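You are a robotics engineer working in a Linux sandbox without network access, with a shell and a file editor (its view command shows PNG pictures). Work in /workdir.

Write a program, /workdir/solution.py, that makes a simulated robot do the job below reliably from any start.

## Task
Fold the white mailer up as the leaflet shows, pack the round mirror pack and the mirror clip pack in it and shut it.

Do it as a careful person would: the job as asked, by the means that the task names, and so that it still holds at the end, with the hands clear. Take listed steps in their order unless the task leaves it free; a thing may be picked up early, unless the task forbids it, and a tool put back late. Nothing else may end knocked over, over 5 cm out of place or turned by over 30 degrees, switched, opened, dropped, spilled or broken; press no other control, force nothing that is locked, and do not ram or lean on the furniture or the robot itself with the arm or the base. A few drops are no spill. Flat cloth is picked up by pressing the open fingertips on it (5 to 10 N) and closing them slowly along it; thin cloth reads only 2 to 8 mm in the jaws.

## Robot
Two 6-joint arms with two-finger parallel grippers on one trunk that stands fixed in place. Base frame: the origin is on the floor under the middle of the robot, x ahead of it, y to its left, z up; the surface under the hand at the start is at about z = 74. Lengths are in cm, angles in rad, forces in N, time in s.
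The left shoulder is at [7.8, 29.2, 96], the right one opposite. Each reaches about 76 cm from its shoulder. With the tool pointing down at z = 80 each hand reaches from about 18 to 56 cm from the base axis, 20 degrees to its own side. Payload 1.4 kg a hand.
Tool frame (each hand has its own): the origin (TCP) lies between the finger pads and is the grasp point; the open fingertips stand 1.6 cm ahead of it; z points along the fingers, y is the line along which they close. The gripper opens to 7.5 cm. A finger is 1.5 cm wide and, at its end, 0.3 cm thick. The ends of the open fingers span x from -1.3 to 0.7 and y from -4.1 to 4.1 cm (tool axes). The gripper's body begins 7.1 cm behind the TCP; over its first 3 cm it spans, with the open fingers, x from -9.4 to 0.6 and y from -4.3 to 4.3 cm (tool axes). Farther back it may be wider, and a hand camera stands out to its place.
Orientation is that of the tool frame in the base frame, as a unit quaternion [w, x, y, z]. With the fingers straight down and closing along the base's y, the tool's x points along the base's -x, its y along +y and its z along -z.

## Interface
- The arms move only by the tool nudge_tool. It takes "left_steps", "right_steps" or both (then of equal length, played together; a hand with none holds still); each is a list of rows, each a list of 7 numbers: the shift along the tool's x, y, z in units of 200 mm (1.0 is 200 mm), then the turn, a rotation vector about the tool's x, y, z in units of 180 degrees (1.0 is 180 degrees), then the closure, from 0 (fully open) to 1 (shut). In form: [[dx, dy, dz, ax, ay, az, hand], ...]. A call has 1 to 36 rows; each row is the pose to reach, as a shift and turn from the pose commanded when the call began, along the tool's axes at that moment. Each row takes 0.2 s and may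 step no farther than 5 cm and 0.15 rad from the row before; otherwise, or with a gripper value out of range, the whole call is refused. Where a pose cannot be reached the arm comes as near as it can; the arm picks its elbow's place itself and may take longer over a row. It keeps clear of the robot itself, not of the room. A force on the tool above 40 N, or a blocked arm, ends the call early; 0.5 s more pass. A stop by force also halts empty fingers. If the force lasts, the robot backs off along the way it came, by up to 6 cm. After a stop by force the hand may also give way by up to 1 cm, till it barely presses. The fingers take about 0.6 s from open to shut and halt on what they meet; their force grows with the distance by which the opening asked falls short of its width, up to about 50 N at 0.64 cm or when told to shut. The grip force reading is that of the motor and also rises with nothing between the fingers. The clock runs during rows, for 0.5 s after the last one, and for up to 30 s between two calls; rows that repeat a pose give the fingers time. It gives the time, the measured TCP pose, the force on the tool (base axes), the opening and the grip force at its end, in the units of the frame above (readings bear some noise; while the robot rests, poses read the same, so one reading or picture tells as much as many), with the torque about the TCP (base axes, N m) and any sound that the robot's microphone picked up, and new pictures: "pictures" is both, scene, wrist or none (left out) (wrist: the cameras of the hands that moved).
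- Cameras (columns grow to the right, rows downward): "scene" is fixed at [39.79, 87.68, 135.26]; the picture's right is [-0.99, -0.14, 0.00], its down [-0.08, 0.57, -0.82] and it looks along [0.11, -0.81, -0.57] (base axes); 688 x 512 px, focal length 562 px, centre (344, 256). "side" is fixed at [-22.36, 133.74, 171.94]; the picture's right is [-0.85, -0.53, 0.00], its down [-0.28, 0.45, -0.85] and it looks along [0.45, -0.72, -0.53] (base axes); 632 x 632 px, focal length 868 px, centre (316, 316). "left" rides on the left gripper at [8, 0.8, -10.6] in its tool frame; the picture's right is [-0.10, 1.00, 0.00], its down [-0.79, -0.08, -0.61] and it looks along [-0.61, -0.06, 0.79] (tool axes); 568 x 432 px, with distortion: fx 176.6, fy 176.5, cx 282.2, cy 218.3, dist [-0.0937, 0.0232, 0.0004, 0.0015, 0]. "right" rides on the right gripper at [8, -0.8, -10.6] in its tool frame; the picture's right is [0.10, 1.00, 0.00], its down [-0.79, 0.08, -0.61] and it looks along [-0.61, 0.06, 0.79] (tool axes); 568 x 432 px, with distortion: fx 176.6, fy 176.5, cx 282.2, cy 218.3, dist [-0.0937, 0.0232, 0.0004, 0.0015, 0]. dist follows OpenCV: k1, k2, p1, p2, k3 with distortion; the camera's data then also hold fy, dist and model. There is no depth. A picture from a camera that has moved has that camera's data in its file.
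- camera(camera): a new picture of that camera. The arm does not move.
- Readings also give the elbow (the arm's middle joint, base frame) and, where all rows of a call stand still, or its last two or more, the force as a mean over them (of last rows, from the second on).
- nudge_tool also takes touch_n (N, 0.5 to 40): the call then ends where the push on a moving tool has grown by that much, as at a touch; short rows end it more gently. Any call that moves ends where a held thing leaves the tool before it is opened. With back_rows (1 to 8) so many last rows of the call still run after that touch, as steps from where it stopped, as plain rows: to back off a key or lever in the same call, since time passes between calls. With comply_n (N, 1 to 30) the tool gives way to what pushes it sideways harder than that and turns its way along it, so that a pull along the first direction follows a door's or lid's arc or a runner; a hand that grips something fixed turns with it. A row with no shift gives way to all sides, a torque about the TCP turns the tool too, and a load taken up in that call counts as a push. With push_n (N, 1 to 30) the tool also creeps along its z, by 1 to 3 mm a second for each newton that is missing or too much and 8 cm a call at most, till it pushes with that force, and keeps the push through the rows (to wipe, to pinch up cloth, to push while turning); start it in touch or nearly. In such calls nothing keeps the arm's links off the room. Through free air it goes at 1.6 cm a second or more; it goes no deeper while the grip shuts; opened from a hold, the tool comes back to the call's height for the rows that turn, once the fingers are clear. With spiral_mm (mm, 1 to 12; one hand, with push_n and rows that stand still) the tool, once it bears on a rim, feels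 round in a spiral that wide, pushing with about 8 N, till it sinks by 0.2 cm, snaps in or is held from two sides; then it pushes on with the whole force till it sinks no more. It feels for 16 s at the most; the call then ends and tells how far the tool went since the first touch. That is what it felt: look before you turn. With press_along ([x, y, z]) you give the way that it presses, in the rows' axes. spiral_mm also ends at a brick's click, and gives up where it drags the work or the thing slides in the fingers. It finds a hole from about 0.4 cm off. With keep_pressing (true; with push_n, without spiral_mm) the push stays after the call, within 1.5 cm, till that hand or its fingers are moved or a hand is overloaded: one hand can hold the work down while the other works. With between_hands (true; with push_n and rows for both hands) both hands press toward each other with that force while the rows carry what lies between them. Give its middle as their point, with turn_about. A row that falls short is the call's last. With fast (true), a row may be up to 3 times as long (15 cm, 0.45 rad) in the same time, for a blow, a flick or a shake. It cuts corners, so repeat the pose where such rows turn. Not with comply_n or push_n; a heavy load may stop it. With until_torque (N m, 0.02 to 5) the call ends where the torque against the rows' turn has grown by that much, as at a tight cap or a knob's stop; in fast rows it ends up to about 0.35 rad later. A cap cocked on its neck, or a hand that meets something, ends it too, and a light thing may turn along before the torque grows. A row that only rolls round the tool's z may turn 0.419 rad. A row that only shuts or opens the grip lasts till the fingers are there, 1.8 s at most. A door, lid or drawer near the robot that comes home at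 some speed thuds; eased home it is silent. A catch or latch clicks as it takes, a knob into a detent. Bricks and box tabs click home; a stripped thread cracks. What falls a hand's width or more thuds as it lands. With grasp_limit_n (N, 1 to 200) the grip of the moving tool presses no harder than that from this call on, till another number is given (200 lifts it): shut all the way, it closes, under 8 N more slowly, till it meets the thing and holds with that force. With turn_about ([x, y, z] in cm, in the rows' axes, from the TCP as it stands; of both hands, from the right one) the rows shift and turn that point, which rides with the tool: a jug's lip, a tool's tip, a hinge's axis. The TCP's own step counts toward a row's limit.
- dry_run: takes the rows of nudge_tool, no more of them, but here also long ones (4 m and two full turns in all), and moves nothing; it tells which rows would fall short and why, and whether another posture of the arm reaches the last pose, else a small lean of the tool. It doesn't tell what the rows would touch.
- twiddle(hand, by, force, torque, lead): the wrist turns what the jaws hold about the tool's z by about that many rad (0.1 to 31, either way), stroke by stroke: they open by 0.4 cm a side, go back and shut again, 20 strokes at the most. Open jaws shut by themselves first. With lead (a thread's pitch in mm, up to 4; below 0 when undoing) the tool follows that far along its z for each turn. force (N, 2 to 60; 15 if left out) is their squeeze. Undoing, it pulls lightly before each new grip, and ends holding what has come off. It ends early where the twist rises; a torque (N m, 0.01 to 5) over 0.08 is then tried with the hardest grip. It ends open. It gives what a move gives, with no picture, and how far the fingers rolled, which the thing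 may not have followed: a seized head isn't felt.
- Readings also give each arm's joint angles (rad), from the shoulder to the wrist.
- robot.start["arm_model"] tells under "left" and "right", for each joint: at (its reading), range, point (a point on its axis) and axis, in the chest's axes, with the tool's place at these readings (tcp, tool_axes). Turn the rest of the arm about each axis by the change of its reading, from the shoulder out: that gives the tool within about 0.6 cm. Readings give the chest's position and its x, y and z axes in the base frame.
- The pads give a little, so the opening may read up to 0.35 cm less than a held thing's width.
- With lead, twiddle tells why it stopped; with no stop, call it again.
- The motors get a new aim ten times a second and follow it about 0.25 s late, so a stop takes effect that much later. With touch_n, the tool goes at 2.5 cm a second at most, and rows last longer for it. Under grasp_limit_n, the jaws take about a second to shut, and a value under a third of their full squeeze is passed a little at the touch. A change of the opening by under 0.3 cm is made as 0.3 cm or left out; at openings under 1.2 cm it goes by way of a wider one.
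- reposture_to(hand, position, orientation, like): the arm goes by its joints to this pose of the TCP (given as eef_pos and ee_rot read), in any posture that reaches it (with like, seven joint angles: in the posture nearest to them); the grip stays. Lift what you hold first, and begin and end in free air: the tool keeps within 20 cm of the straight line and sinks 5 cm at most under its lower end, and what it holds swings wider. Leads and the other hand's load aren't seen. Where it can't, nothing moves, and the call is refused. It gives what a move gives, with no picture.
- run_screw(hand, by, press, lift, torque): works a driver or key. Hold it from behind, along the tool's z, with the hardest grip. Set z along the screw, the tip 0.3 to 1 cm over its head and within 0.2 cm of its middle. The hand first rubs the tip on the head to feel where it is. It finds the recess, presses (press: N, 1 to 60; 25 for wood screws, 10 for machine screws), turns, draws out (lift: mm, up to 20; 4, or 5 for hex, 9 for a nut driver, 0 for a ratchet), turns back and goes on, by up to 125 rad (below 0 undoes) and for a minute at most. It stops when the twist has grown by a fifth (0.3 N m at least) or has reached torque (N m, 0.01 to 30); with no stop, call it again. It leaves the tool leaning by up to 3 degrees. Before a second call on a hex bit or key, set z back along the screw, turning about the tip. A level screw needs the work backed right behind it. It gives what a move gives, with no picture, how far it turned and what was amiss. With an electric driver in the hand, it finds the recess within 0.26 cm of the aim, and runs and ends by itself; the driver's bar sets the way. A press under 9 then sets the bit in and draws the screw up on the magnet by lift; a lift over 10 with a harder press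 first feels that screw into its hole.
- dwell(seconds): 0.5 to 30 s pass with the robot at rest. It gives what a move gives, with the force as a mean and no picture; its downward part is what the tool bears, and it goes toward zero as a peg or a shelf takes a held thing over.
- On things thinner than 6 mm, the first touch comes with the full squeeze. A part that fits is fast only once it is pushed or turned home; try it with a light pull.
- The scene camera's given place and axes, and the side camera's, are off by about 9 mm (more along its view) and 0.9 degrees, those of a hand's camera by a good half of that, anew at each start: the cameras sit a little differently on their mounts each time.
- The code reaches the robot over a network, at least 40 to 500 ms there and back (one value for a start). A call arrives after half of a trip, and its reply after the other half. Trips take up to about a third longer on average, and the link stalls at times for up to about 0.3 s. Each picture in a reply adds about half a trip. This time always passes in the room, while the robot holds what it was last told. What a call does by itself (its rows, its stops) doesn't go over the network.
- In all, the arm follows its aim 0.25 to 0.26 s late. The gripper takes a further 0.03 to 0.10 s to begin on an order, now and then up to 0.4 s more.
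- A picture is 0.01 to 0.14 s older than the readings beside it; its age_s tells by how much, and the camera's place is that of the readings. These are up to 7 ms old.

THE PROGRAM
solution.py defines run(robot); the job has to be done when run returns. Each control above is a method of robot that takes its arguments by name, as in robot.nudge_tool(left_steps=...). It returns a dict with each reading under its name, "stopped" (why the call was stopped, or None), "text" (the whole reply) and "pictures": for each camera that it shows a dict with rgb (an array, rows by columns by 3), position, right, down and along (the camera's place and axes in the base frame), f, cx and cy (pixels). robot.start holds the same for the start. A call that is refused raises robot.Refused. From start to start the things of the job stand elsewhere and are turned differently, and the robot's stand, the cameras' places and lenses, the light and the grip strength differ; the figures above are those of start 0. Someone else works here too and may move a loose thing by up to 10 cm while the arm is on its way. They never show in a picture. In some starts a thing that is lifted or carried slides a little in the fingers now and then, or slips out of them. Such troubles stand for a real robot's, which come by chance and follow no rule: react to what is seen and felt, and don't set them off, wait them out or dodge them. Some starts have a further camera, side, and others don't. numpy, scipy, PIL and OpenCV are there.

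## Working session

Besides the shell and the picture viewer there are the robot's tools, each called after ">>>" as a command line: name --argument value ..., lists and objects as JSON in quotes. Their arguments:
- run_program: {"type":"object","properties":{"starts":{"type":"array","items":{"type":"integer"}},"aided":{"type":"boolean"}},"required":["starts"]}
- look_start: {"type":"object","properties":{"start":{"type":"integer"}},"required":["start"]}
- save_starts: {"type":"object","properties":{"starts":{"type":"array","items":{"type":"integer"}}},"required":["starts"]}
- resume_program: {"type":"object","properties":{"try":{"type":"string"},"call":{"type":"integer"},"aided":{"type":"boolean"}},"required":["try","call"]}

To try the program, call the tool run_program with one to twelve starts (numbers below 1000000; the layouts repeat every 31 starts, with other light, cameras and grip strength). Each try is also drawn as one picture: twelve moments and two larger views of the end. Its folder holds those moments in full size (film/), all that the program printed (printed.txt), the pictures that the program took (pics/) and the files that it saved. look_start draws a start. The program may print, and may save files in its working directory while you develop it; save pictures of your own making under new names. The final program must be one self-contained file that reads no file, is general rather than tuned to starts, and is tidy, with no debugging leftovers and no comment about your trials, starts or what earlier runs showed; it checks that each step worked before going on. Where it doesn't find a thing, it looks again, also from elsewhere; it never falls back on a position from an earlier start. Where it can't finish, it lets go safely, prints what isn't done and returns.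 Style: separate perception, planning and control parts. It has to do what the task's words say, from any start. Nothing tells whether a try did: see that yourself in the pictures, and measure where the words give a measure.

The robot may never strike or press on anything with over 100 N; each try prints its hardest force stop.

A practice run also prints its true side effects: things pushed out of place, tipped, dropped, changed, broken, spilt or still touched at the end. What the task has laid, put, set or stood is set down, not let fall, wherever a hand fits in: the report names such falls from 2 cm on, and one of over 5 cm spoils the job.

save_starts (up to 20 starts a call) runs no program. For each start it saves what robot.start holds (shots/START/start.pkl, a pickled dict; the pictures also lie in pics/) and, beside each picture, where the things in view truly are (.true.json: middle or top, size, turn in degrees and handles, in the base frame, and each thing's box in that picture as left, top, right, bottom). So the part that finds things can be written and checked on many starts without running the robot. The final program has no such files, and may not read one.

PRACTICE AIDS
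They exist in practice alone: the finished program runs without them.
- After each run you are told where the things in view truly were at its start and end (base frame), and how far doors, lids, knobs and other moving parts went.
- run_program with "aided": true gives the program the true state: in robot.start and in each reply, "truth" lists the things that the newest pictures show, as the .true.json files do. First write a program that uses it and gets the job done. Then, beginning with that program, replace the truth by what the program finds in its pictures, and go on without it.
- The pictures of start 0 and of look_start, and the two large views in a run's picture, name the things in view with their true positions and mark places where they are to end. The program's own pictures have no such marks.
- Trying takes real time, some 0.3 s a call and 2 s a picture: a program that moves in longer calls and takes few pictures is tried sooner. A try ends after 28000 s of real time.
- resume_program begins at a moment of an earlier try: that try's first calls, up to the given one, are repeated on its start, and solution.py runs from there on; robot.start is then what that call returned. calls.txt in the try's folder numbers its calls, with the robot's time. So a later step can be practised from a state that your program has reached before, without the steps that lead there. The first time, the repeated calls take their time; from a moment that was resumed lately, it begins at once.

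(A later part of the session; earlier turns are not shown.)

```bash
cd /workdir && cat src/1_models.py src/2_perception.py
```

```text
"""Folds a mailer from its flat blank, packs the two mirror packs in it and shuts it.

Lengths are in cm, forces in N, torques in N m and angles in degrees (arm joints in rad).
The mailer's frame has its origin on the table under the middle of its floor, x toward the lid,
y to the left and z up. The parts of this file: geometry, models, perception, planning, control
and the job itself.
"""
import re
from collections import Counter, namedtuple
from copy import copy
from dataclasses import dataclass, field, replace

import cv2
import numpy as np
from scipy.ndimage import map_coordinates
from scipy.optimize import least_squares
from scipy.spatial.transform import Rotation


class Trouble(Exception):
    """A motion was cut short or could not be made; the step may be tried again."""


class GiveUp(Exception):
    """The job cannot be finished."""


# ======================================================================================
# Geometry
# ======================================================================================

EX, EY, UP = np.eye(3)
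ZERO = np.zeros(3)
HANDS = ('left', 'right')
SIGN = {'left': 1, 'right': -1}
OTHER = {'left': 'right', 'right': 'left'}


def vec(*values):
    return np.array(values, float)


def cross(a, b):
    return np.stack([a[..., 1] * b[..., 2] - a[..., 2] * b[..., 1],
                     a[..., 2] * b[..., 0] - a[..., 0] * b[..., 2],
                     a[..., 0] * b[..., 1] - a[..., 1] * b[..., 0]], -1)


def from_rotvec(v):
    return cv2.Rodrigues(np.asarray(v, float))[0]


def to_rotvec(R):
    return Rotation.from_matrix(R).as_rotvec()


def turn(axis, degrees):
    return from_rotvec(np.radians(degrees) * axis)


def pose(R=np.eye(3), p=ZERO):
    M = np.eye(4)
    M[:3, :3], M[:3, 3] = R, p
    return M


def inverse(M):
    return pose(M[:3, :3].T, -M[:3, :3].T @ M[:3, 3])


def apply(M, points):
    return np.asarray(points, float) @ M[:3, :3].T + M[:3, 3]


def twist(x):
    """The pose given by a rotation vector and a shift."""
    return pose(from_rotvec(x[:3]), x[3:6])


def planar(x, y, heading, z=0.0):
    return pose(turn(UP, heading), (x, y, z))


def heading_of(M):
    return np.degrees(np.arctan2(M[1, 0], M[0, 0]))


def wrap(degrees, period=360):
    return (degrees + period / 2) % period - period / 2


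def placing(point, p, R):
    """The pose with orientation R that brings its own `point` to p."""
    return pose(R, np.asarray(p, float) - R @ np.asarray(point, float))


def between(A, B, share, point):
    """The pose part way from A to B; `point` moves on a straight line."""
    R = A[:3, :3] @ from_rotvec(share * to_rotvec(A[:3, :3].T @ B[:3, :3]))
    return placing(point, (1 - share) * apply(A, point) + share * apply(B, point), R)


def gap(A, B):
    """Distance (cm) and angle (rad) between two poses."""
    return np.linalg.norm(A[:3, 3] - B[:3, 3]), np.linalg.norm(to_rotvec(A[:3, :3].T @ B[:3, :3]))


# ======================================================================================
# Models: the mailer, the packs, the gripper and the arm
# ======================================================================================

TABLE = 74.0                    # height of the table; the calibration refines it
CARD = 0.3                      # thickness of the board
HALF_DEPTH = 6.65               # floor: middle to the front and back creases
HALF_WIDTH = 10.83              # floor: middle to the side creases
WALL = 6.65                     # height of a wall's panel
LID_CREASE, TUCK_CREASE, TUCK_END = 13.37, 26.32, 32.5
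WING_CREASE, WING_END = 9.72, 15.35
EAR_CREASE = 10.5
TOP_CREASE, INNER_CREASE, INNER_END = 17.53, 18.21, 24.65

Panel = namedtuple('Panel', 'parent hinge axis outline')


def lay_out_blank():
    """The panels as they lie in the flat blank. Every crease stands at 90 in the shut box."""
    def both_sides(half):
        return half + [(x, -y) for x, y in reversed(half)]

    panels = {
        'floor': (None, (0, 0), EY, both_sides([(HALF_DEPTH, HALF_WIDTH), (-HALF_DEPTH, HALF_WIDTH)])),
        'front': ('floor', (-HALF_DEPTH, 0), EY,
                  both_sides([(-HALF_DEPTH, EAR_CREASE), (-HALF_DEPTH - WALL, EAR_CREASE)])),
        'back': ('floor', (HALF_DEPTH, 0), -EY, both_sides([(LID_CREASE, EAR_CREASE), (HALF_DEPTH, EAR_CREASE)])),
        'lid': ('back', (LID_CREASE, 0), -EY, both_sides([(TUCK_CREASE, WING_CREASE), (LID_CREASE, WING_CREASE)])),
        'tuck': ('lid', (TUCK_CREASE, 0), -EY,
                 both_sides([(TUCK_END, 7), (31.8, 8.4), (30.4, 9.1), (TUCK_CREASE, 9.1)]))}
    ear = [(6.95, EAR_CREASE), (13.05, EAR_CREASE), (12.85, 14.2), (11.5, 16.65), (7.4, 16.65), (6.95, 16.3)]
    wing = [(13.75, WING_CREASE), (25.75, WING_CREASE), (23.7, WING_END), (19, WING_END), (17, 14.1),
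            (15.2, 12.6), (14.2, 11.3)]
    outer = [(-6.75, HALF_WIDTH), (6.75, HALF_WIDTH), (6.75, TOP_CREASE), (-6.75, TOP_CREASE)]
    top = [(-6.35, TOP_CREASE), (6.35, TOP_CREASE), (6.35, INNER_CREASE), (-6.35, INNER_CREASE)]
    inner = [(-6.35, INNER_CREASE), (6.35, INNER_CREASE), (6.1, INNER_END), (-6.1, INNER_END)]
    for side, s in SIGN.items():
        for name, parent, crease, outline in (
                ('front ear', 'front', EAR_CREASE, [(-x, y) for x, y in reversed(ear)]),
                ('back ear', 'back', EAR_CREASE, ear), ('wing', 'lid', WING_CREASE, wing),
                ('outer', 'floor', HALF_WIDTH, outer), ('top', f'{side} outer', TOP_CREASE, top),
                ('inner', f'{side} top', INNER_CREASE, inner)):
            panels[f'{side} {name}'] = (parent, (0, s * crease), s * EX, [(x, s * y) for x, y in outline][::s])
    return {name: Panel(parent, vec(*hinge, CARD / 2), axis, np.array(outline, float))
            for name, (parent, hinge, axis, outline) in panels.items()}


PANELS = lay_out_blank()
CREASES = [name for name in PANELS if name != 'floor']


def panel_frames(angles):
    """For each panel, the map from its place in the flat blank to its place when folded."""
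    frames = {'floor': np.eye(4)}
    for name in CREASES:
        panel = PANELS[name]
        R = turn(panel.axis, angles.get(name, 0))
        frames[name] = frames[panel.parent] @ pose(R, panel.hinge - R @ panel.hinge)
    return frames


def carried_by(name):
    """A panel and all that hang on it."""
    return [name] + [n for child in CREASES if PANELS[child].parent == name for n in carried_by(child)]


def within(name, points, margin=0.0):
    """Which points of the blank's plane lie in a panel's (convex) outline."""
    corners = PANELS[name].outline
    along = np.roll(corners, -1, 0) - corners
    outward = np.c_[along[:, 1], -along[:, 0]] / np.linalg.norm(along, axis=1)[:, None]
    return (points[..., :2] @ outward.T < (corners * outward).sum(1) + margin).all(-1)


def for_side(angles, side):
    swap = OTHER if side == 'right' else {}
    return {' '.join(swap.get(word, word) for word in name.split()): angle for name, angle in angles.items()}


@dataclass
class Mailer:
    frame: np.ndarray
    angles: dict = field(default_factory=lambda: dict.fromkeys(CREASES, 0.0))

    def __getitem__(self, crease):
        return self.angles[crease]

    def folded(self, changes):
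        return Mailer(self.frame, {**self.angles, **changes})

    def shifted(self, x, y, heading):
        return Mailer(self.frame @ planar(x, y, heading), self.angles)

    def for_side(self, side):
        """The mailer as a routine for the left side has to see it to work on this side."""
        return Mailer(self.frame, for_side(self.angles, side))


Pack = namedtuple('Pack', 'name size colour hand')
PACKS = (Pack('round mirror pack', (5.8, 5.8, 2.1), 'teal', 'left'),
         Pack('mirror clip pack', (8.4, 4.4, 2.0), 'orange', 'right'))

SPAN = 7.5                       # widest opening of the jaws
TIP = vec(-0.3, 0, 1.6)          # middle of the fingertips in the tool frame
DOWN = np.diag([-1.0, 1.0, -1.0])


def block(near, far, counts):
    """Points that fill the solid between two rectangles, each given as (x0, x1, y0, y1, z)."""
    return np.array([(x, y, c[4]) for c in np.linspace(near, far, counts[2])
                     for x in np.linspace(c[0], c[1], counts[0]) for y in np.linspace(c[2], c[3], counts[1])])


FINGER = block((-1.05, 0.45, 0, 0.3, 1.6), (-7, 0.7, 0, 2.6, -7.1), (7, 3, 18))
HOUSING = (block((-9.4, 0.8, -5.5, 5.5, -7.1), (-9.4, 0.8, -5.5, 5.5, -10.1), (4, 5, 2)),
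           block((-7.8, -1, -3.4, 3.4, -10), (-7.8, -1, -3.4, 3.4, -24), (3, 3, 6)))
CAMERA_ARM = block((-2, 10.5, -2.2, 2.2, -10), (-2, 10.5, -2.2, 2.2, -13.5), (5, 2, 2))


def fingers(opening):
    """The finger on the tool's +y side and the one on its -y side."""
    finger = FINGER + opening / 2 * EY
    return finger, finger * (1, -1, 1)


class Arm:
    """Kinematics of one arm, with its calibration and the softness of its joints."""

    JOINTS = [0, 1, 3, 4, 5, 6]
    STIFFNESS = vec(80, 80, 80, 10, 10, 10)             # N m / rad
    DRIFT = vec(-0.0008, 0.0025, 0.003, 0, 0.001, 0)    # rad, where a joint rests off its aim
    LINK_WEIGHTS = vec(1.2, 1.2, 0.8, 1.0) * 0.0981     # N m per cm of lever
    # Expected size of the errors: joint zeros, camera mount, arm base and sag under gravity.
    SPREAD = np.r_[[0.03] * 6, [0.008] * 3, [0.4] * 3, 0.002, 0.004, 0.004, [0.15] * 3, 0.002, 0.002, 0.008, 0.003]

    def __init__(self, model, chest, mount):
        self.home = np.array(model['at'])[self.JOINTS]
        self.low, self.high = np.array(model['range'])[self.JOINTS].T
        self.points = np.array(model['point'])[self.JOINTS] + chest
        axes = np.array(model['axis'])[self.JOINTS]
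        self.axes = axes / np.linalg.norm(axes, axis=1)[:, None]
        self.tool = pose(Rotation.from_matrix(np.array(model['tool_axes']).T).as_matrix(), model['tcp'] + chest)
        self.mount = mount
        self.errors = np.zeros(len(self.SPREAD))

    def chain(self, q):
        """The tool's pose as the robot reads it, and a point and the axis of each joint."""
        R, p = np.eye(3), ZERO
        points, axes = np.empty((6, 3)), np.empty((6, 3))
        for i in range(6):
            points[i], axes[i] = R @ self.points[i] + p, R @ self.axes[i]
            R = R @ from_rotvec(self.axes[i] * (q[i] - self.home[i]))
            p = points[i] - R @ self.points[i]
        return pose(R, p) @ self.tool, points, axes

    def gravity(self, q):
        M, P, A = self.chain(q)
        centres = np.array([(P[1] + P[2]) / 2, (P[2] + P[3]) / 2, P[4], apply(M, (-4.4, 0, -11))])
        return np.array([self.LINK_WEIGHTS[j - 1:] @ (cross(centres[j - 1:] - P[j], -UP) @ A[j])
                         for j in range(1, 5)])

    def true_chain(self, q, errors=None):
        """As chain, but where the tool really is."""
        errors = self.errors if errors is None else errors
        M, points, axes = self.chain(q + errors[:6] + np.r_[0, errors[18:] * self.gravity(q), 0])
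        return twist(errors[12:18]) @ M, points, axes

    def camera(self, q, errors=None):
        errors = self.errors if errors is None else errors
        return self.true_chain(q, errors)[0] @ self.mount @ twist(errors[6:12])

    def solve(self, goal, q, true=True):
        """Joint angles near q that bring the tool to a pose, and the remaining error (about cm)."""
        weights, margin = vec(1, 1, 1, 20, 20, 20), 0.04 if true else 0.0
        for _ in range(30):
            M, points, axes = self.true_chain(q) if true else self.chain(q)
            error = np.r_[goal[:3, 3] - M[:3, 3], to_rotvec(goal[:3, :3] @ M[:3, :3].T)] * weights
            if np.abs(error).max() < 0.004:
                break
            J = np.vstack([cross(axes, M[:3, 3] - points).T, axes.T]) * weights[:, None]
            step = np.linalg.solve(J.T @ J + 0.5 * np.eye(6), J.T @ error)
            blocked = ((q <= self.low + margin) & (step < 0)) | ((q >= self.high - margin) & (step > 0))
            if blocked.any():
                J[:, blocked] = 0
                step = np.linalg.solve(J.T @ J + 0.5 * np.eye(6), J.T @ error)
            step *= 0.4 / max(0.4, np.abs(step).max())
            q = np.clip(q + step, self.low + margin, self.high - margin)
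        return q, np.linalg.norm(error)

    def reaches(self, goal, q):
        """Whether the tool gets to a pose with the elbow still bent."""
        q, miss = self.solve(goal, q)
        joints = self.chain(q)[1]
        return miss < 0.05 and np.linalg.norm(joints[3] - joints[1]) < 49.5

    def friction_lag(self, q):
        """How far each joint trails its aim while it moves."""
        P = self.chain(q)[1]
        reach, forearm = np.linalg.norm((P[3] - P[1])[:2]), np.linalg.norm((P[3] - P[2])[:2])
        return vec(0.0068, 0.0075 + 0.0004 * reach, 0.002 + 0.0006 * forearm, 0.0145, 0.015, 0.013)

    def deflection(self, q, wrench):
        """How far the joints' aims must lead for the fingertips to exert a force and a torque."""
        M, points, axes = self.chain(q)
        return (cross(axes, apply(M, TIP) - points) @ wrench[:3] / 100 + axes @ wrench[3:]) / self.STIFFNESS

    def solids(self, q, opening):
        """The arm as a list of convex clouds of points; the last one is the camera's arm."""
        M, joints, _ = self.true_chain(q)
        cube = block((-4, 4, -4, 4, -4), (-4, 4, -4, 4, 4), (2, 2, 2))
        links = [np.vstack([cube + p for p in np.linspace(joints[i], joints[i + 1], 4)]) for i in (1, 2, 3)]
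        return links + [apply(M, part) for part in (*fingers(opening), *HOUSING, CAMERA_ARM)]


# ======================================================================================
# Perception
# ======================================================================================

def camera_pose(picture):
    axes = np.array([picture['right'], picture['down'], picture['along']]).T
    return pose(Rotation.from_matrix(axes).as_matrix(), picture['position'])


class View:
    """A hand camera's picture, where it was taken from, and which pixels the robot hides."""

    def __init__(self, picture, camera, solids):
        self.camera = camera
        self.focal, self.centre = vec(picture['f'], picture['fy']), vec(picture['cx'], picture['cy'])
        self.distortion = picture['dist']
        red, green, blue = np.log(cv2.GaussianBlur(picture['rgb'].astype(np.float32), (0, 0), 0.7) + 3).transpose(2, 0, 1)
        self.warmth, self.redness, self.shade = red - blue, red - green, (red + green + blue) / 3
        self.shape = self.shade.shape
        hidden = np.zeros(self.shape, np.uint8)
        for solid in solids:
            uv, ahead = self.project(solid)
            if ahead.sum() > 2:
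                cv2.fillConvexPoly(hidden, cv2.convexHull(uv[ahead].astype(np.int32)), 1)
        self.clear = cv2.dilate(hidden, np.ones((9, 9), np.uint8)) == 0
        # Wood is much warmer in colour than white card, in light and in shadow alike.
        lit = self.clear & (self.shade > np.percentile(self.shade[self.clear], 60) - 0.4)
        self.wood_warmth = np.median(self.warmth[lit & (self.warmth > np.percentile(self.warmth[lit], 92) - 0.22)])
< truncated lines 350-501 >
...s.normal[:, None]
    outside, inside = line + 1.5 * edges.normal[:, None], line - 1.5 * edges.normal[:, None]
    warmer = view.sample(view.warmth, outside) - view.sample(view.warmth, inside)
    lighter = view.sample(view.shade, outside) - view.sample(view.shade, inside)
    beyond_cut = view.sample(view.shade, line + 3 * edges.normal[:, None]) - view.sample(view.shade, line)
    strength = np.choose(edges.kind[:, None], (np.maximum(warmer / 0.25, -lighter / 0.6),
                                               np.maximum((warmer - 0.5 * lighter) / 0.3, np.minimum(beyond_cut / 0.4, 0.7)),
                                               np.abs(lighter) / 0.25))
    return strength * view.shows(line)


def match_edges(view, edges, reach):
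    """The offset of the best edge within `reach` pixels of each expected one, and its strength."""
    offsets = np.arange(-reach - 0.5, reach + 0.6, 0.5)
    strength = edge_strength(view, edges, offsets)
    peak = (strength[:, 1:-1] >= strength[:, :-2]) & (strength[:, 1:-1] >= strength[:, 2:])
    merit = np.minimum(strength[:, 1:-1], 1.2) * peak * (1 - 0.4 * (offsets[1:-1] / reach) ** 2)
    rows, best = np.arange(len(merit)), merit.argmax(1) + 1
    before, at, after = (strength[rows, best + k] for k in (-1, 0, 1))
    shift = np.clip(0.5 * (before - after) / np.minimum(before - 2 * at + after, -1e-6), -0.5, 0.5)
    return offsets[best] + 0.5 * shift, at * peak[rows, best - 1]


def refine(views, mailer, slack, reaches, camera_slack=(0.004, 0.12), place_slack=(3.0, 10.0)):
    """Fits the mailer's place, the creases in `slack` and the cameras' poses to the edges seen.

    The slacks are the expected errors. The views' cameras are corrected in place."""
    spread = np.r_[place_slack[0], place_slack[0], place_slack[1], [slack.get(c, 1e-3) for c in CREASES],
                   np.tile(np.repeat(camera_slack, 3), len(views))]
    first_camera, moved = 3 + len(CREASES), np.zeros(len(spread))
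    for reach in reaches:
        frames = world_frames(mailer)[1:]
        hinges = np.array([apply(F, PANELS[c].hinge) for F, c in zip(frames, CREASES)])
        axes = np.array([F[:3, :3] @ PANELS[c].axis for F, c in zip(frames, CREASES)])
        rows, misses = [], []
        for k, view in enumerate(views):
            edges = expected_edges(view, mailer)
            offset, strength = match_edges(view, edges, reach)
            slope = np.stack([((view.project(edges.point + 0.01 * e)[0] - edges.uv) * edges.normal).sum(1) / 0.01
                              for e in np.eye(3)], 1)
            J = np.zeros((len(slope), len(spread)))
            J[:, :2] = slope @ mailer.frame[:3, :2]
            J[:, 2] = np.radians(cross(edges.point - mailer.frame[:3, 3], slope)[:, 2])
            J[:, 3:first_camera] = np.radians(
                (cross(edges.point[:, None] - hinges, slope[:, None]) * axes).sum(2)) * CARRIES[edges.panel]
            J[:, first_camera + 6 * k:first_camera + 6 * k + 6] = -np.c_[
                cross(edges.point - view.camera[:3, 3], slope) @ view.camera[:3, :3], slope @ view.camera[:3, :3]]
            rows.append(J[strength > 0.45])
            misses.append(offset[strength > 0.45])
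        J, miss, step = np.vstack(rows), np.concatenate(misses), np.zeros(len(spread))
        for scale in np.geomspace(reach, max(0.6, reach / 6), 6):
            weight = 1 / (1 + ((miss - J @ step) / scale) ** 2) ** 2 / 1.5 ** 2
            step = np.linalg.solve(J.T @ (J * weight[:, None]) + np.diag(spread ** -2.0),
                                   J.T @ (weight * miss) - moved / spread ** 2)
        moved += step
        mailer = mailer.shifted(*step[:3]).folded({c: mailer[c] + d for c, d in zip(CREASES, step[3:])})
        for k, view in enumerate(views):
            view.camera = view.camera @ twist(step[first_camera + 6 * k:])
    return mailer


def edges_found(views, mailer, panels=None, tolerance=1.5):
    """The kind of each expected edge point, and whether the views show it."""
    kinds, found = [], []
    for view in views:
        edges = expected_edges(view, mailer, panels)
        offset, strength = match_edges(view, edges, 3)
        kinds.append(edges.kind)
        found.append((strength > 0.45) & (np.abs(offset) < tolerance))
    return np.concatenate(kinds), np.concatenate(found)


def is_seen(views, mailer, share):
    found = edges_found(views, mailer)[1]
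    return found.sum() > max(70, share * len(found))


def locate_camera(view, blank, reaches=(24, 16, 10, 6, 3, 3)):
    """Corrects a view's camera against the flat blank; tells whether that worked."""
    refine([view], blank, {}, reaches, camera_slack=(0.2, 6.0), place_slack=(1e-4, 1e-4))
    return is_seen([view], blank, 0.6)


def sight_blank(view, guess=None):
    """The camera's pose in the flat blank's frame, or None."""
    camera = view.camera
    for search in [False] * (guess is not None) + [True]:
        blank = find_blank(view, TABLE) if search else guess
        found = locate_camera(view, blank)
        located, view.camera = view.camera, camera
        if found:
            return inverse(blank.frame) @ located
    return None


def guess_blank(views):
    """The flat blank's place as far as the uncalibrated cameras tell it, or None."""
    for view in views:
        camera = sight_blank(view)
        if camera is not None:
            frame = view.camera @ inverse(camera)
            return Mailer(planar(*frame[:2, 3], heading_of(frame), TABLE))
    return None


def calibrate(arms, sightings, blank):
    """Fits the arms' errors and the blank's place to sightings (hand, joints, camera in the blank's frame)."""
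    size = len(Arm.SPREAD)
    spread = np.r_[Arm.SPREAD, Arm.SPREAD, 5, 5, 15, 0.1]

    def split(x):
        return {'left': x[:size], 'right': x[size:2 * size]}, blank.frame @ planar(*x[2 * size:])

    def misfit(x):
        errors, frame = split(x * spread)
        off = [inverse(arms[hand].camera(q, errors[hand])) @ frame @ camera for hand, q, camera in sightings]
        return np.r_[np.ravel([np.r_[E[:3, 3] / 0.08, cv2.Rodrigues(E[:3, :3])[0][:, 0] / 0.005] for E in off]), x]

    fit = least_squares(misfit, np.zeros(len(spread)), loss='soft_l1', diff_step=None, max_nfev=40)
    errors, frame = split(fit.x * spread)
    for hand in HANDS:
        arms[hand].errors = errors[hand]
    return Mailer(frame), np.median(np.abs(fit.fun[:6 * len(sightings)]))


# ---- Following the mailer while it is folded -----------------------------------------------

CREASE_RANGES = {'front': (0, 100), 'back': (0, 92), 'lid': (-40, 92), 'tuck': (0, 96), 'ear': (-48, 92),
                 'wing': (0, 112), 'outer': (0, 92), 'inner': (0, 160)}


def evidence(views, mailer):
    """How well the views bear the mailer out; an outline before the table counts most."""
    kinds, found = edges_found(views, mailer, tolerance=2.5)
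    return np.where(kinds == SKYLINE, np.where(found, 1, -1), np.where(found, 0.8, -0.4)).sum()


def scan_crease(views, mailer, crease):
    """The mailer with the angle at a crease that the views bear out best; in doubt it stays."""
    def guess(angle):
        if crease.endswith('inner'):    # the narrow wall top shares the inner wall's bend
            return mailer.folded({crease: angle / 2, PANELS[crease].parent: angle / 2})
        return mailer.folded({crease: angle, **({'lid': mailer['lid'] + mailer['back'] - angle} if crease == 'back' else {})})

    low, high = CREASE_RANGES[crease.split()[-1]]
    other = max(map(guess, range(low, high + 1, 4)), key=lambda m: evidence(views, m))
    return other if evidence(views, other) > evidence(views, mailer) + 8 else mailer


def best_fit(views, guesses, slack, reaches=(12, 8, 5, 3, 3), **slacks):
    """The guess that fits the views best once refined, together with the views as corrected for it."""
    trials = [[copy(view) for view in views] for _ in guesses]
    return max(((own, refine(own, guess, slack, reaches, **slacks)) for own, guess in zip(trials, guesses)),
               key=lambda fit: evidence(*fit))


def track(views, mailer, outcome, fixed=()):
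    """The mailer as the views show it, or None. The creases in `outcome` may have gone to the angles given there."""
    slack = {crease: 9 if crease in outcome else 4 for crease in CREASES
             if crease not in fixed and not crease.endswith('top')}
    bent = [crease for crease, angle in outcome.items() if abs(angle - mailer[crease]) > 15]
    guesses = [mailer.folded(outcome), mailer][:1 + bool(outcome)]
    fit = best_fit(views, guesses, slack)
    for radius in (3, 6, 9, 12):
        if not is_seen(*fit, 0.65):
            around = [guess.shifted(radius * np.cos(a), radius * np.sin(a), heading) for guess in guesses
                      for a in np.arange(0, 2 * np.pi, 3 / radius) for heading in (-12, 0, 12)]
            fit = best_fit(views, [fit[1], best_fit(views, around, slack, (20, 12, 6))[1]], slack)
    own, mailer = fit
    for crease in slack:
        found = edges_found(own, mailer, [crease])[1]
        rolled_down = crease.endswith('inner') and mailer[crease.replace('inner', 'outer')] > 78
        if (crease in bent or found.sum() < 0.3 * len(found) - 3) and not rolled_down:
            mailer = scan_crease(own, mailer, crease)
    own, mailer = best_fit(views, [mailer], slack)
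    plausible = {crease: np.clip(mailer[crease], *CREASE_RANGES[crease.split()[-1]]) for crease in slack}
    return mailer.folded(plausible) if is_seen(own, mailer, 0.6) else None


def sight_tuck(views, mailer, rise):
    """How far the tuck flap's tip is inside the front wall and above its rim, while the hands lead the lid."""
    guesses = [mailer.folded({'back': 91, 'lid': 89 - rise + sag, 'tuck': tuck})
               for sag in (0, 6) for tuck in range(80, 116, 7)]
    seen = best_fit(views, guesses, {'lid': 5, 'tuck': 8}, camera_slack=(0.01, 0.3), place_slack=(0.7, 2))[1]
    frames = panel_frames(seen.angles)
    offset = apply(frames['tuck'], (TUCK_END, 0, 0)) - apply(frames['front'], (-HALF_DEPTH - WALL, 0, CARD))
    return offset[0], offset[2]


# ---- The table's edge, free places and the packs -------------------------------------------

def find_table_edge(views, blank):
    """The x of the table's near edge: the last line before the blank on which the views show a step."""
    table, steps = blank.frame[2, 3], [[] for _ in GRID_X]
    bare = ~footprint(blank.frame, GRID, 1.5)
    for view in views:
        uv, ahead = view.project(np.dstack([GRID, np.full(GRID_X.shape, table)]))
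        seen = ahead & view.shows(uv) & bare & (np.abs(GRID_Y - view.camera[1, 3]) < 40)
        looks = np.stack([view.sample(image, uv) for image in (view.shade, view.warmth, view.redness)], -1)
        for i in range(1, len(GRID_X) - 1):
            steps[i].append(np.abs(looks[i + 1] - looks[i - 1]).sum(-1)[seen[i + 1] & seen[i - 1]])
    steps = [np.concatenate(row or [[]]) for row in steps]
    strength = np.array([np.percentile(row, 30) if len(row) > 40 else 0 for row in steps])
    lines = (strength > 0.15) & (strength >= np.roll(strength, -1)) & (GRID_X[:, 0] < blank.frame[0, 3] - WALL)
    return GRID_X[lines, 0].max(initial=0)


def free_ground(views, table, edge):
    """Map over GRID of the bare table top."""
    seen, _, wood = np.sum([from_above(view, table) for view in views], axis=0)
    return (wood > 0.4 * seen) & (GRID_X > edge)


BEARINGS = np.array([(np.cos(a), np.sin(a)) for a in np.radians(np.arange(0, 360, 15))])
Sighting = namedtuple('Sighting', 'frame misfit share')


def pack_corners(pack):
    return block(*((-pack.size[0] / 2, pack.size[0] / 2, -pack.size[1] / 2, pack.size[1] / 2, z)
                   for z in (0, pack.size[2])), (2, 2, 2))


def pack_blobs(view, pack):
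    """The pixels of each patch that has a pack's colour, with the label on it; the largest first."""
    redder = view.redness - view.wood_redness
    depth = -0.13 - redder if pack.colour == 'teal' else 1.3 * np.minimum(redder, (view.warmth - view.wood_warmth) / 2)
    depth = depth * view.clear * (view.shade > view.wood_shade - 2.2)
    count, patches = cv2.connectedComponents(cv2.dilate((depth > 0.09).astype(np.uint8), np.ones((3, 3), np.uint8)))
    whites = cv2.connectedComponents((view.whiteness > -0.5).astype(np.uint8) * view.clear * (depth < 0.09))[1]
    sizes, blobs = np.bincount(whites.ravel()), []
    for k in np.flatnonzero(np.bincount(patches[depth > 0.28], minlength=count) > 12):
        patch = (patches == k) & (depth > 0.09)
        beside = np.unique(whites[cv2.dilate(patch.astype(np.uint8), np.ones((7, 7), np.uint8)) > 0])
        label = np.isin(whites, beside[sizes[beside] < 2.5 * patch.sum()])
        blobs.append(np.argwhere(patch | cv2.dilate(label.astype(np.uint8), np.ones((2, 2), np.uint8)))[:, ::-1])
    return sorted(blobs, key=len, reverse=True)[:4]


def fit_pack(view, pack, blob, level, hidden):
    """Lays the pack's outline round a blob. Where it is hidden, the outline may reach beyond the blob."""
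    corners, extent = pack_corners(pack), (blob @ BEARINGS.T).max(0) + 0.2
    middle = view.onto_plane(blob.mean(0), level + pack.size[2] / 2)
    scale = np.linalg.norm(middle - view.camera[:3, 3]) / view.focal[0]

    def outline(x):
        points = apply(planar(*x, level), corners)
        reach = view.project(points)[0] @ BEARINGS.T
        return (reach.max(0) - extent) * scale, points[reach.argmax(0)]

    def misfit(x):
        excess, points = outline(x)
        return excess * np.where((excess > 0) & hidden(points), 0.05, 1)

    starts = sorted((vec(*middle[:2], a) for a in range(0, 180, 15)), key=lambda x: np.abs(misfit(x)).sum())
    fit = min((least_squares(misfit, x, loss='soft_l1', f_scale=0.15, x_scale=(1, 1, 15), max_nfev=20)
               for x in starts[:4]), key=lambda fit: fit.cost)
    return Sighting(planar(*fit.x, level), np.abs(fit.fun).mean(), 1 - hidden(outline(fit.x)[1]).mean())


def find_pack(views, pack, mailer):
    """The best sighting of a pack, on the table or on the mailer, or None."""
    frames, best = world_frames(mailer), (np.inf, None)
    for view in views:
        eye = view.camera[:3, 3]

        def hidden(points):
            return ~view.shows(view.project(points)[0]) | (first_hit(frames, eye, points + 0.4 * UP, 0) < 0.99)

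        for blob in pack_blobs(view, pack):
            spot = view.onto_plane(blob.mean(0), mailer.frame[2, 3] + 1)
            in_tray = within('floor', apply(inverse(mailer.frame), spot))
            sighting = fit_pack(view, pack, blob, mailer.frame[2, 3] + CARD * in_tray, hidden)
            distance = np.linalg.norm(spot - eye)
            doubt = sighting.misfit + distance / 100 + 1.5 * (1 - sighting.share)
            if sighting.misfit < 0.1 + distance / 150 and sighting.share > 0.3 and distance < 75 and doubt < best[0]:
                best = (doubt, sighting)
    return best[1]
```

```bash
cd /workdir && sed -n 28,185p src/2_perception.py
```

```text
        # Wood is much warmer in colour than white card, in light and in shadow alike.
        lit = self.clear & (self.shade > np.percentile(self.shade[self.clear], 60) - 0.4)
        self.wood_warmth = np.median(self.warmth[lit & (self.warmth > np.percentile(self.warmth[lit], 92) - 0.22)])
        wood = lit & (np.abs(self.warmth - self.wood_warmth) < 0.08)
        self.wood_redness, self.wood_shade = np.median(self.redness[wood]), np.median(self.shade[wood])
        self.whiteness = np.clip((self.wood_warmth - 0.25 - self.warmth) / 0.12, -1, 1) * self.clear

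    def project(self, points):
        """Pixels of base-frame points, and which of them lie well in front of the camera."""
        local = (points - self.camera[:3, 3]) @ self.camera[:3, :3]
        depth = np.maximum(local[..., 2], 0.25 * np.linalg.norm(local[..., :2], axis=-1) + 1e-6)
        x, y = local[..., 0] / depth, local[..., 1] / depth
        k1, k2, p1, p2, k3 = self.distortion
        r = x * x + y * y
        radial = 1 + k1 * r + k2 * r * r + k3 * r ** 3
        bent = np.stack([x * radial + 2 * p1 * x * y + p2 * (r + 2 * x * x),
                         y * radial + p1 * (r + 2 * y * y) + 2 * p2 * x * y], -1)
        return bent * self.focal + self.centre, local[..., 2] >= depth

    def onto_plane(self, uv, z):
        """The point at height z that a pixel shows."""
        matrix = np.array([[self.focal[0], 0, self.centre[0]], [0, self.focal[1], self.centre[1]], [0, 0, 1]])
        x, y = cv2.undistortPoints(np.array([[uv]], float), matrix, np.array(self.distortion))[0, 0]
        ray = self.camera[:3, :3] @ vec(x, y, 1)
        return self.camera[:3, 3] + ray * (z - self.camera[2, 3]) / min(ray[2], -1e-3)

    @staticmethod
    def sample(image, uv):
        return map_coordinates(image, [uv[..., 1], uv[..., 0]], order=1, mode='nearest')

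    def shows(self, uv):
        column, row = np.round(np.moveaxis(uv, -1, 0)).astype(int)
        inside = (row > 1) & (row < self.shape[0] - 2) & (column > 1) & (column < self.shape[1] - 2)
        return inside & self.clear[row * inside, column * inside]


# ---- The table seen from above -------------------------------------------------------

CELL = 0.5
GRID_X, GRID_Y = np.meshgrid(np.arange(0, 100, CELL), np.arange(-75, 75, CELL), indexing='ij')
GRID = np.stack([GRID_X, GRID_Y], -1)


def from_above(view, table):
    """Maps over GRID: seen at all, whiteness, and bare wood."""
    uv, ahead = view.project(np.dstack([GRID, np.full(GRID_X.shape, table)]))
    seen = ahead & view.shows(uv) & (np.linalg.norm(GRID - view.camera[:2, 3], axis=-1) < 65)
    wood = ((np.abs(view.sample(view.warmth, uv) - view.wood_warmth) < 0.22)
            & (np.abs(view.sample(view.redness, uv) - view.wood_redness) < 0.1)
            & (view.sample(view.shade, uv) > view.wood_shade - 0.75))
    return seen, view.sample(view.whiteness, uv) * seen, wood & seen


def footprint(frame, points, margin=0.0):
    """Which table points (x, y) the flat blank covers."""
    local = (points - frame[:2, 3]) @ frame[:2, :2]
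    return np.any([within(name, local, margin) for name in PANELS], axis=0)


def find_blank(view, table):
    """The flat blank's frame, by matching its shape to the white parts of the table."""
    whiteness = from_above(view, table)[1][::2, ::2].astype(np.float32)
    reach = 38
    whiteness = cv2.copyMakeBorder(whiteness, *[reach] * 4, cv2.BORDER_CONSTANT, value=0)
    points = np.stack(np.meshgrid(*[np.arange(-reach, reach + 1.0)] * 2, indexing='ij'), -1)
    best = (-np.inf, None)
    for heading in range(-180, 180, 4):
        inside = footprint(planar(0, 0, heading), points, 0.2).astype(np.uint8)
        template = 2.0 * inside - cv2.dilate(inside, np.ones((9, 9), np.uint8))
        scores = cv2.matchTemplate(whiteness, template.astype(np.float32), cv2.TM_CCORR)
        i, j = np.unravel_index(scores.argmax(), scores.shape)
        if scores[i, j] > best[0]:
            best = (scores[i, j], planar(*GRID[2 * i, 2 * j], heading, table))
    return Mailer(best[1])


# ---- The mailer's edges in a picture ---------------------------------------------------

def sample_outlines():
    """Points along all outlines: panel index, place, outward normal, and whether it is a cut."""
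    rows = []
    for index, (name, panel) in enumerate(PANELS.items()):
        neighbours = [n for n in PANELS if n == panel.parent or PANELS[n].parent == name]
        for a, b in zip(panel.outline, np.roll(panel.outline, -1, 0)):
            length = np.linalg.norm(b - a)
            along = (b - a) / length
            outward = vec(along[1], -along[0])
            for step in np.arange(0.45, length - 0.4, 0.6):
                p = a + step * along
                in_thumb_notch = name == 'front' and p[0] < -13 and abs(p[1]) < 1.4
                on_tab = name.endswith('inner') and abs(p[1]) > 24.5 and 2 < abs(p[0]) < 5
                if not in_thumb_notch and not on_tab:
                    rows.append((index, *p, *outward, not any(within(n, p + 0.1 * outward) for n in neighbours)))
    rows = np.array(rows)
    flat = np.zeros(len(rows))
    return rows[:, 0].astype(int), np.c_[rows[:, 1:3], flat], np.c_[rows[:, 3:5], flat], rows[:, 5] > 0


RIM_PANEL, RIM_POINT, RIM_NORMAL, RIM_CUT = sample_outlines()
CARRIES = np.array([[name in carried_by(crease) for crease in CREASES] for name in PANELS])
SKYLINE, BROWN_CUT, STEP = range(3)     # card before the table, a cut that faces us, card before card
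Edges = namedtuple('Edges', 'panel point uv normal kind')


def world_frames(mailer):
    return mailer.frame @ np.array(list(panel_frames(mailer.angles).values()))


def first_hit(frames, eye, points, skip):
    """Where the rays from the eye to the points first meet a panel, as a share of their length."""
    nearest = np.full(len(points), np.inf)
    for index, name in enumerate(PANELS):
        to_panel = inverse(frames[index])
        origin, rays = apply(to_panel, eye), (points - eye) @ frames[index][:3, :3]
        share = (CARD / 2 - origin[2]) / np.where(np.abs(rays[:, 2]) < 1e-9, 1e-9, rays[:, 2])
        hit = (share > 0) & (skip != index) & within(name, origin + share[:, None] * rays, 0.1)
        nearest = np.where(hit, np.minimum(nearest, share), nearest)
    return nearest


def expected_edges(view, mailer, panels=None):
    """The edges that a view should show of the mailer."""
    chosen = np.ones(len(RIM_PANEL), bool) if panels is None else np.isin(
        RIM_PANEL, [list(PANELS).index(name) for name in panels])
    panel, cut = RIM_PANEL[chosen], RIM_CUT[chosen]
    frames, eye = world_frames(mailer), view.camera[:3, 3]
    R = frames[panel, :3, :3]
    middle = np.einsum('nij,nj->ni', R, RIM_POINT[chosen] + CARD / 2 * UP) + frames[panel, :3, 3]
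    outward, sight = np.einsum('nij,nj->ni', R, RIM_NORMAL[chosen]), eye - middle
    distance = np.linalg.norm(sight, axis=1)
    sight /= distance[:, None]
    squareness = (sight * R[:, :, 2]).sum(1)
    face = R[:, :, 2] * np.sign(squareness)[:, None]
    point = middle + CARD / 2 * face
    along = cross(face, outward)
    across = cross(along, sight) * np.sign((cross(along, sight) * outward).sum(1))[:, None]
    across /= np.linalg.norm(across, axis=1)[:, None] + 1e-9
    band = np.maximum((sight * outward).sum(1), 0) * CARD
    visible = first_hit(frames, eye, point - 0.15 * outward, panel) > 1 - 0.25 / distance
    beyond = first_hit(frames, eye, point + (band + 0.35)[:, None] * across, panel)
    kind = np.where(np.isinf(beyond), SKYLINE, np.where(cut & (band > 0.12), BROWN_CUT, STEP))
    point = np.where(((kind == SKYLINE) & (band > 0))[:, None], middle, point)
    uv, ahead = view.project(point)
    tangent = view.project(point + 0.05 * along)[0] - uv
    normal = np.c_[-tangent[:, 1], tangent[:, 0]] / (np.linalg.norm(tangent, axis=1)[:, None] + 1e-9)
    normal *= np.sign(((view.project(point + 0.05 * across)[0] - uv) * normal).sum(1))[:, None]
    distinct = (kind == SKYLINE) | (cut & ((kind == BROWN_CUT) | (beyond > 1 + 1.0 / distance)))
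    keep = (visible & ahead & distinct & (beyond > 1 - 0.6 / distance) & view.shows(uv)
            & (np.abs((along * sight).sum(1)) < 0.97) & ((np.abs(squareness) > 0.08) | (kind == SKYLINE)))
    return Edges(panel[keep], point[keep], uv[keep], normal[keep], kind[keep])


def edge_strength(view, edges, offsets):
    """How much like the expected edge the picture looks at offsets along each normal (1: quite)."""
    line = edges.uv[:, None] + offsets[None, :, None] * edges.normal[:, None]
    outside, inside = line + 1.5 * edges.normal[:, None], line - 1.5 * edges.normal[:, None]
    warmer = view.sample(view.warmth, outside) - view.sample(view.warmth, inside)
    lighter = view.sample(view.shade, outside) - view.sample(view.shade, inside)
```

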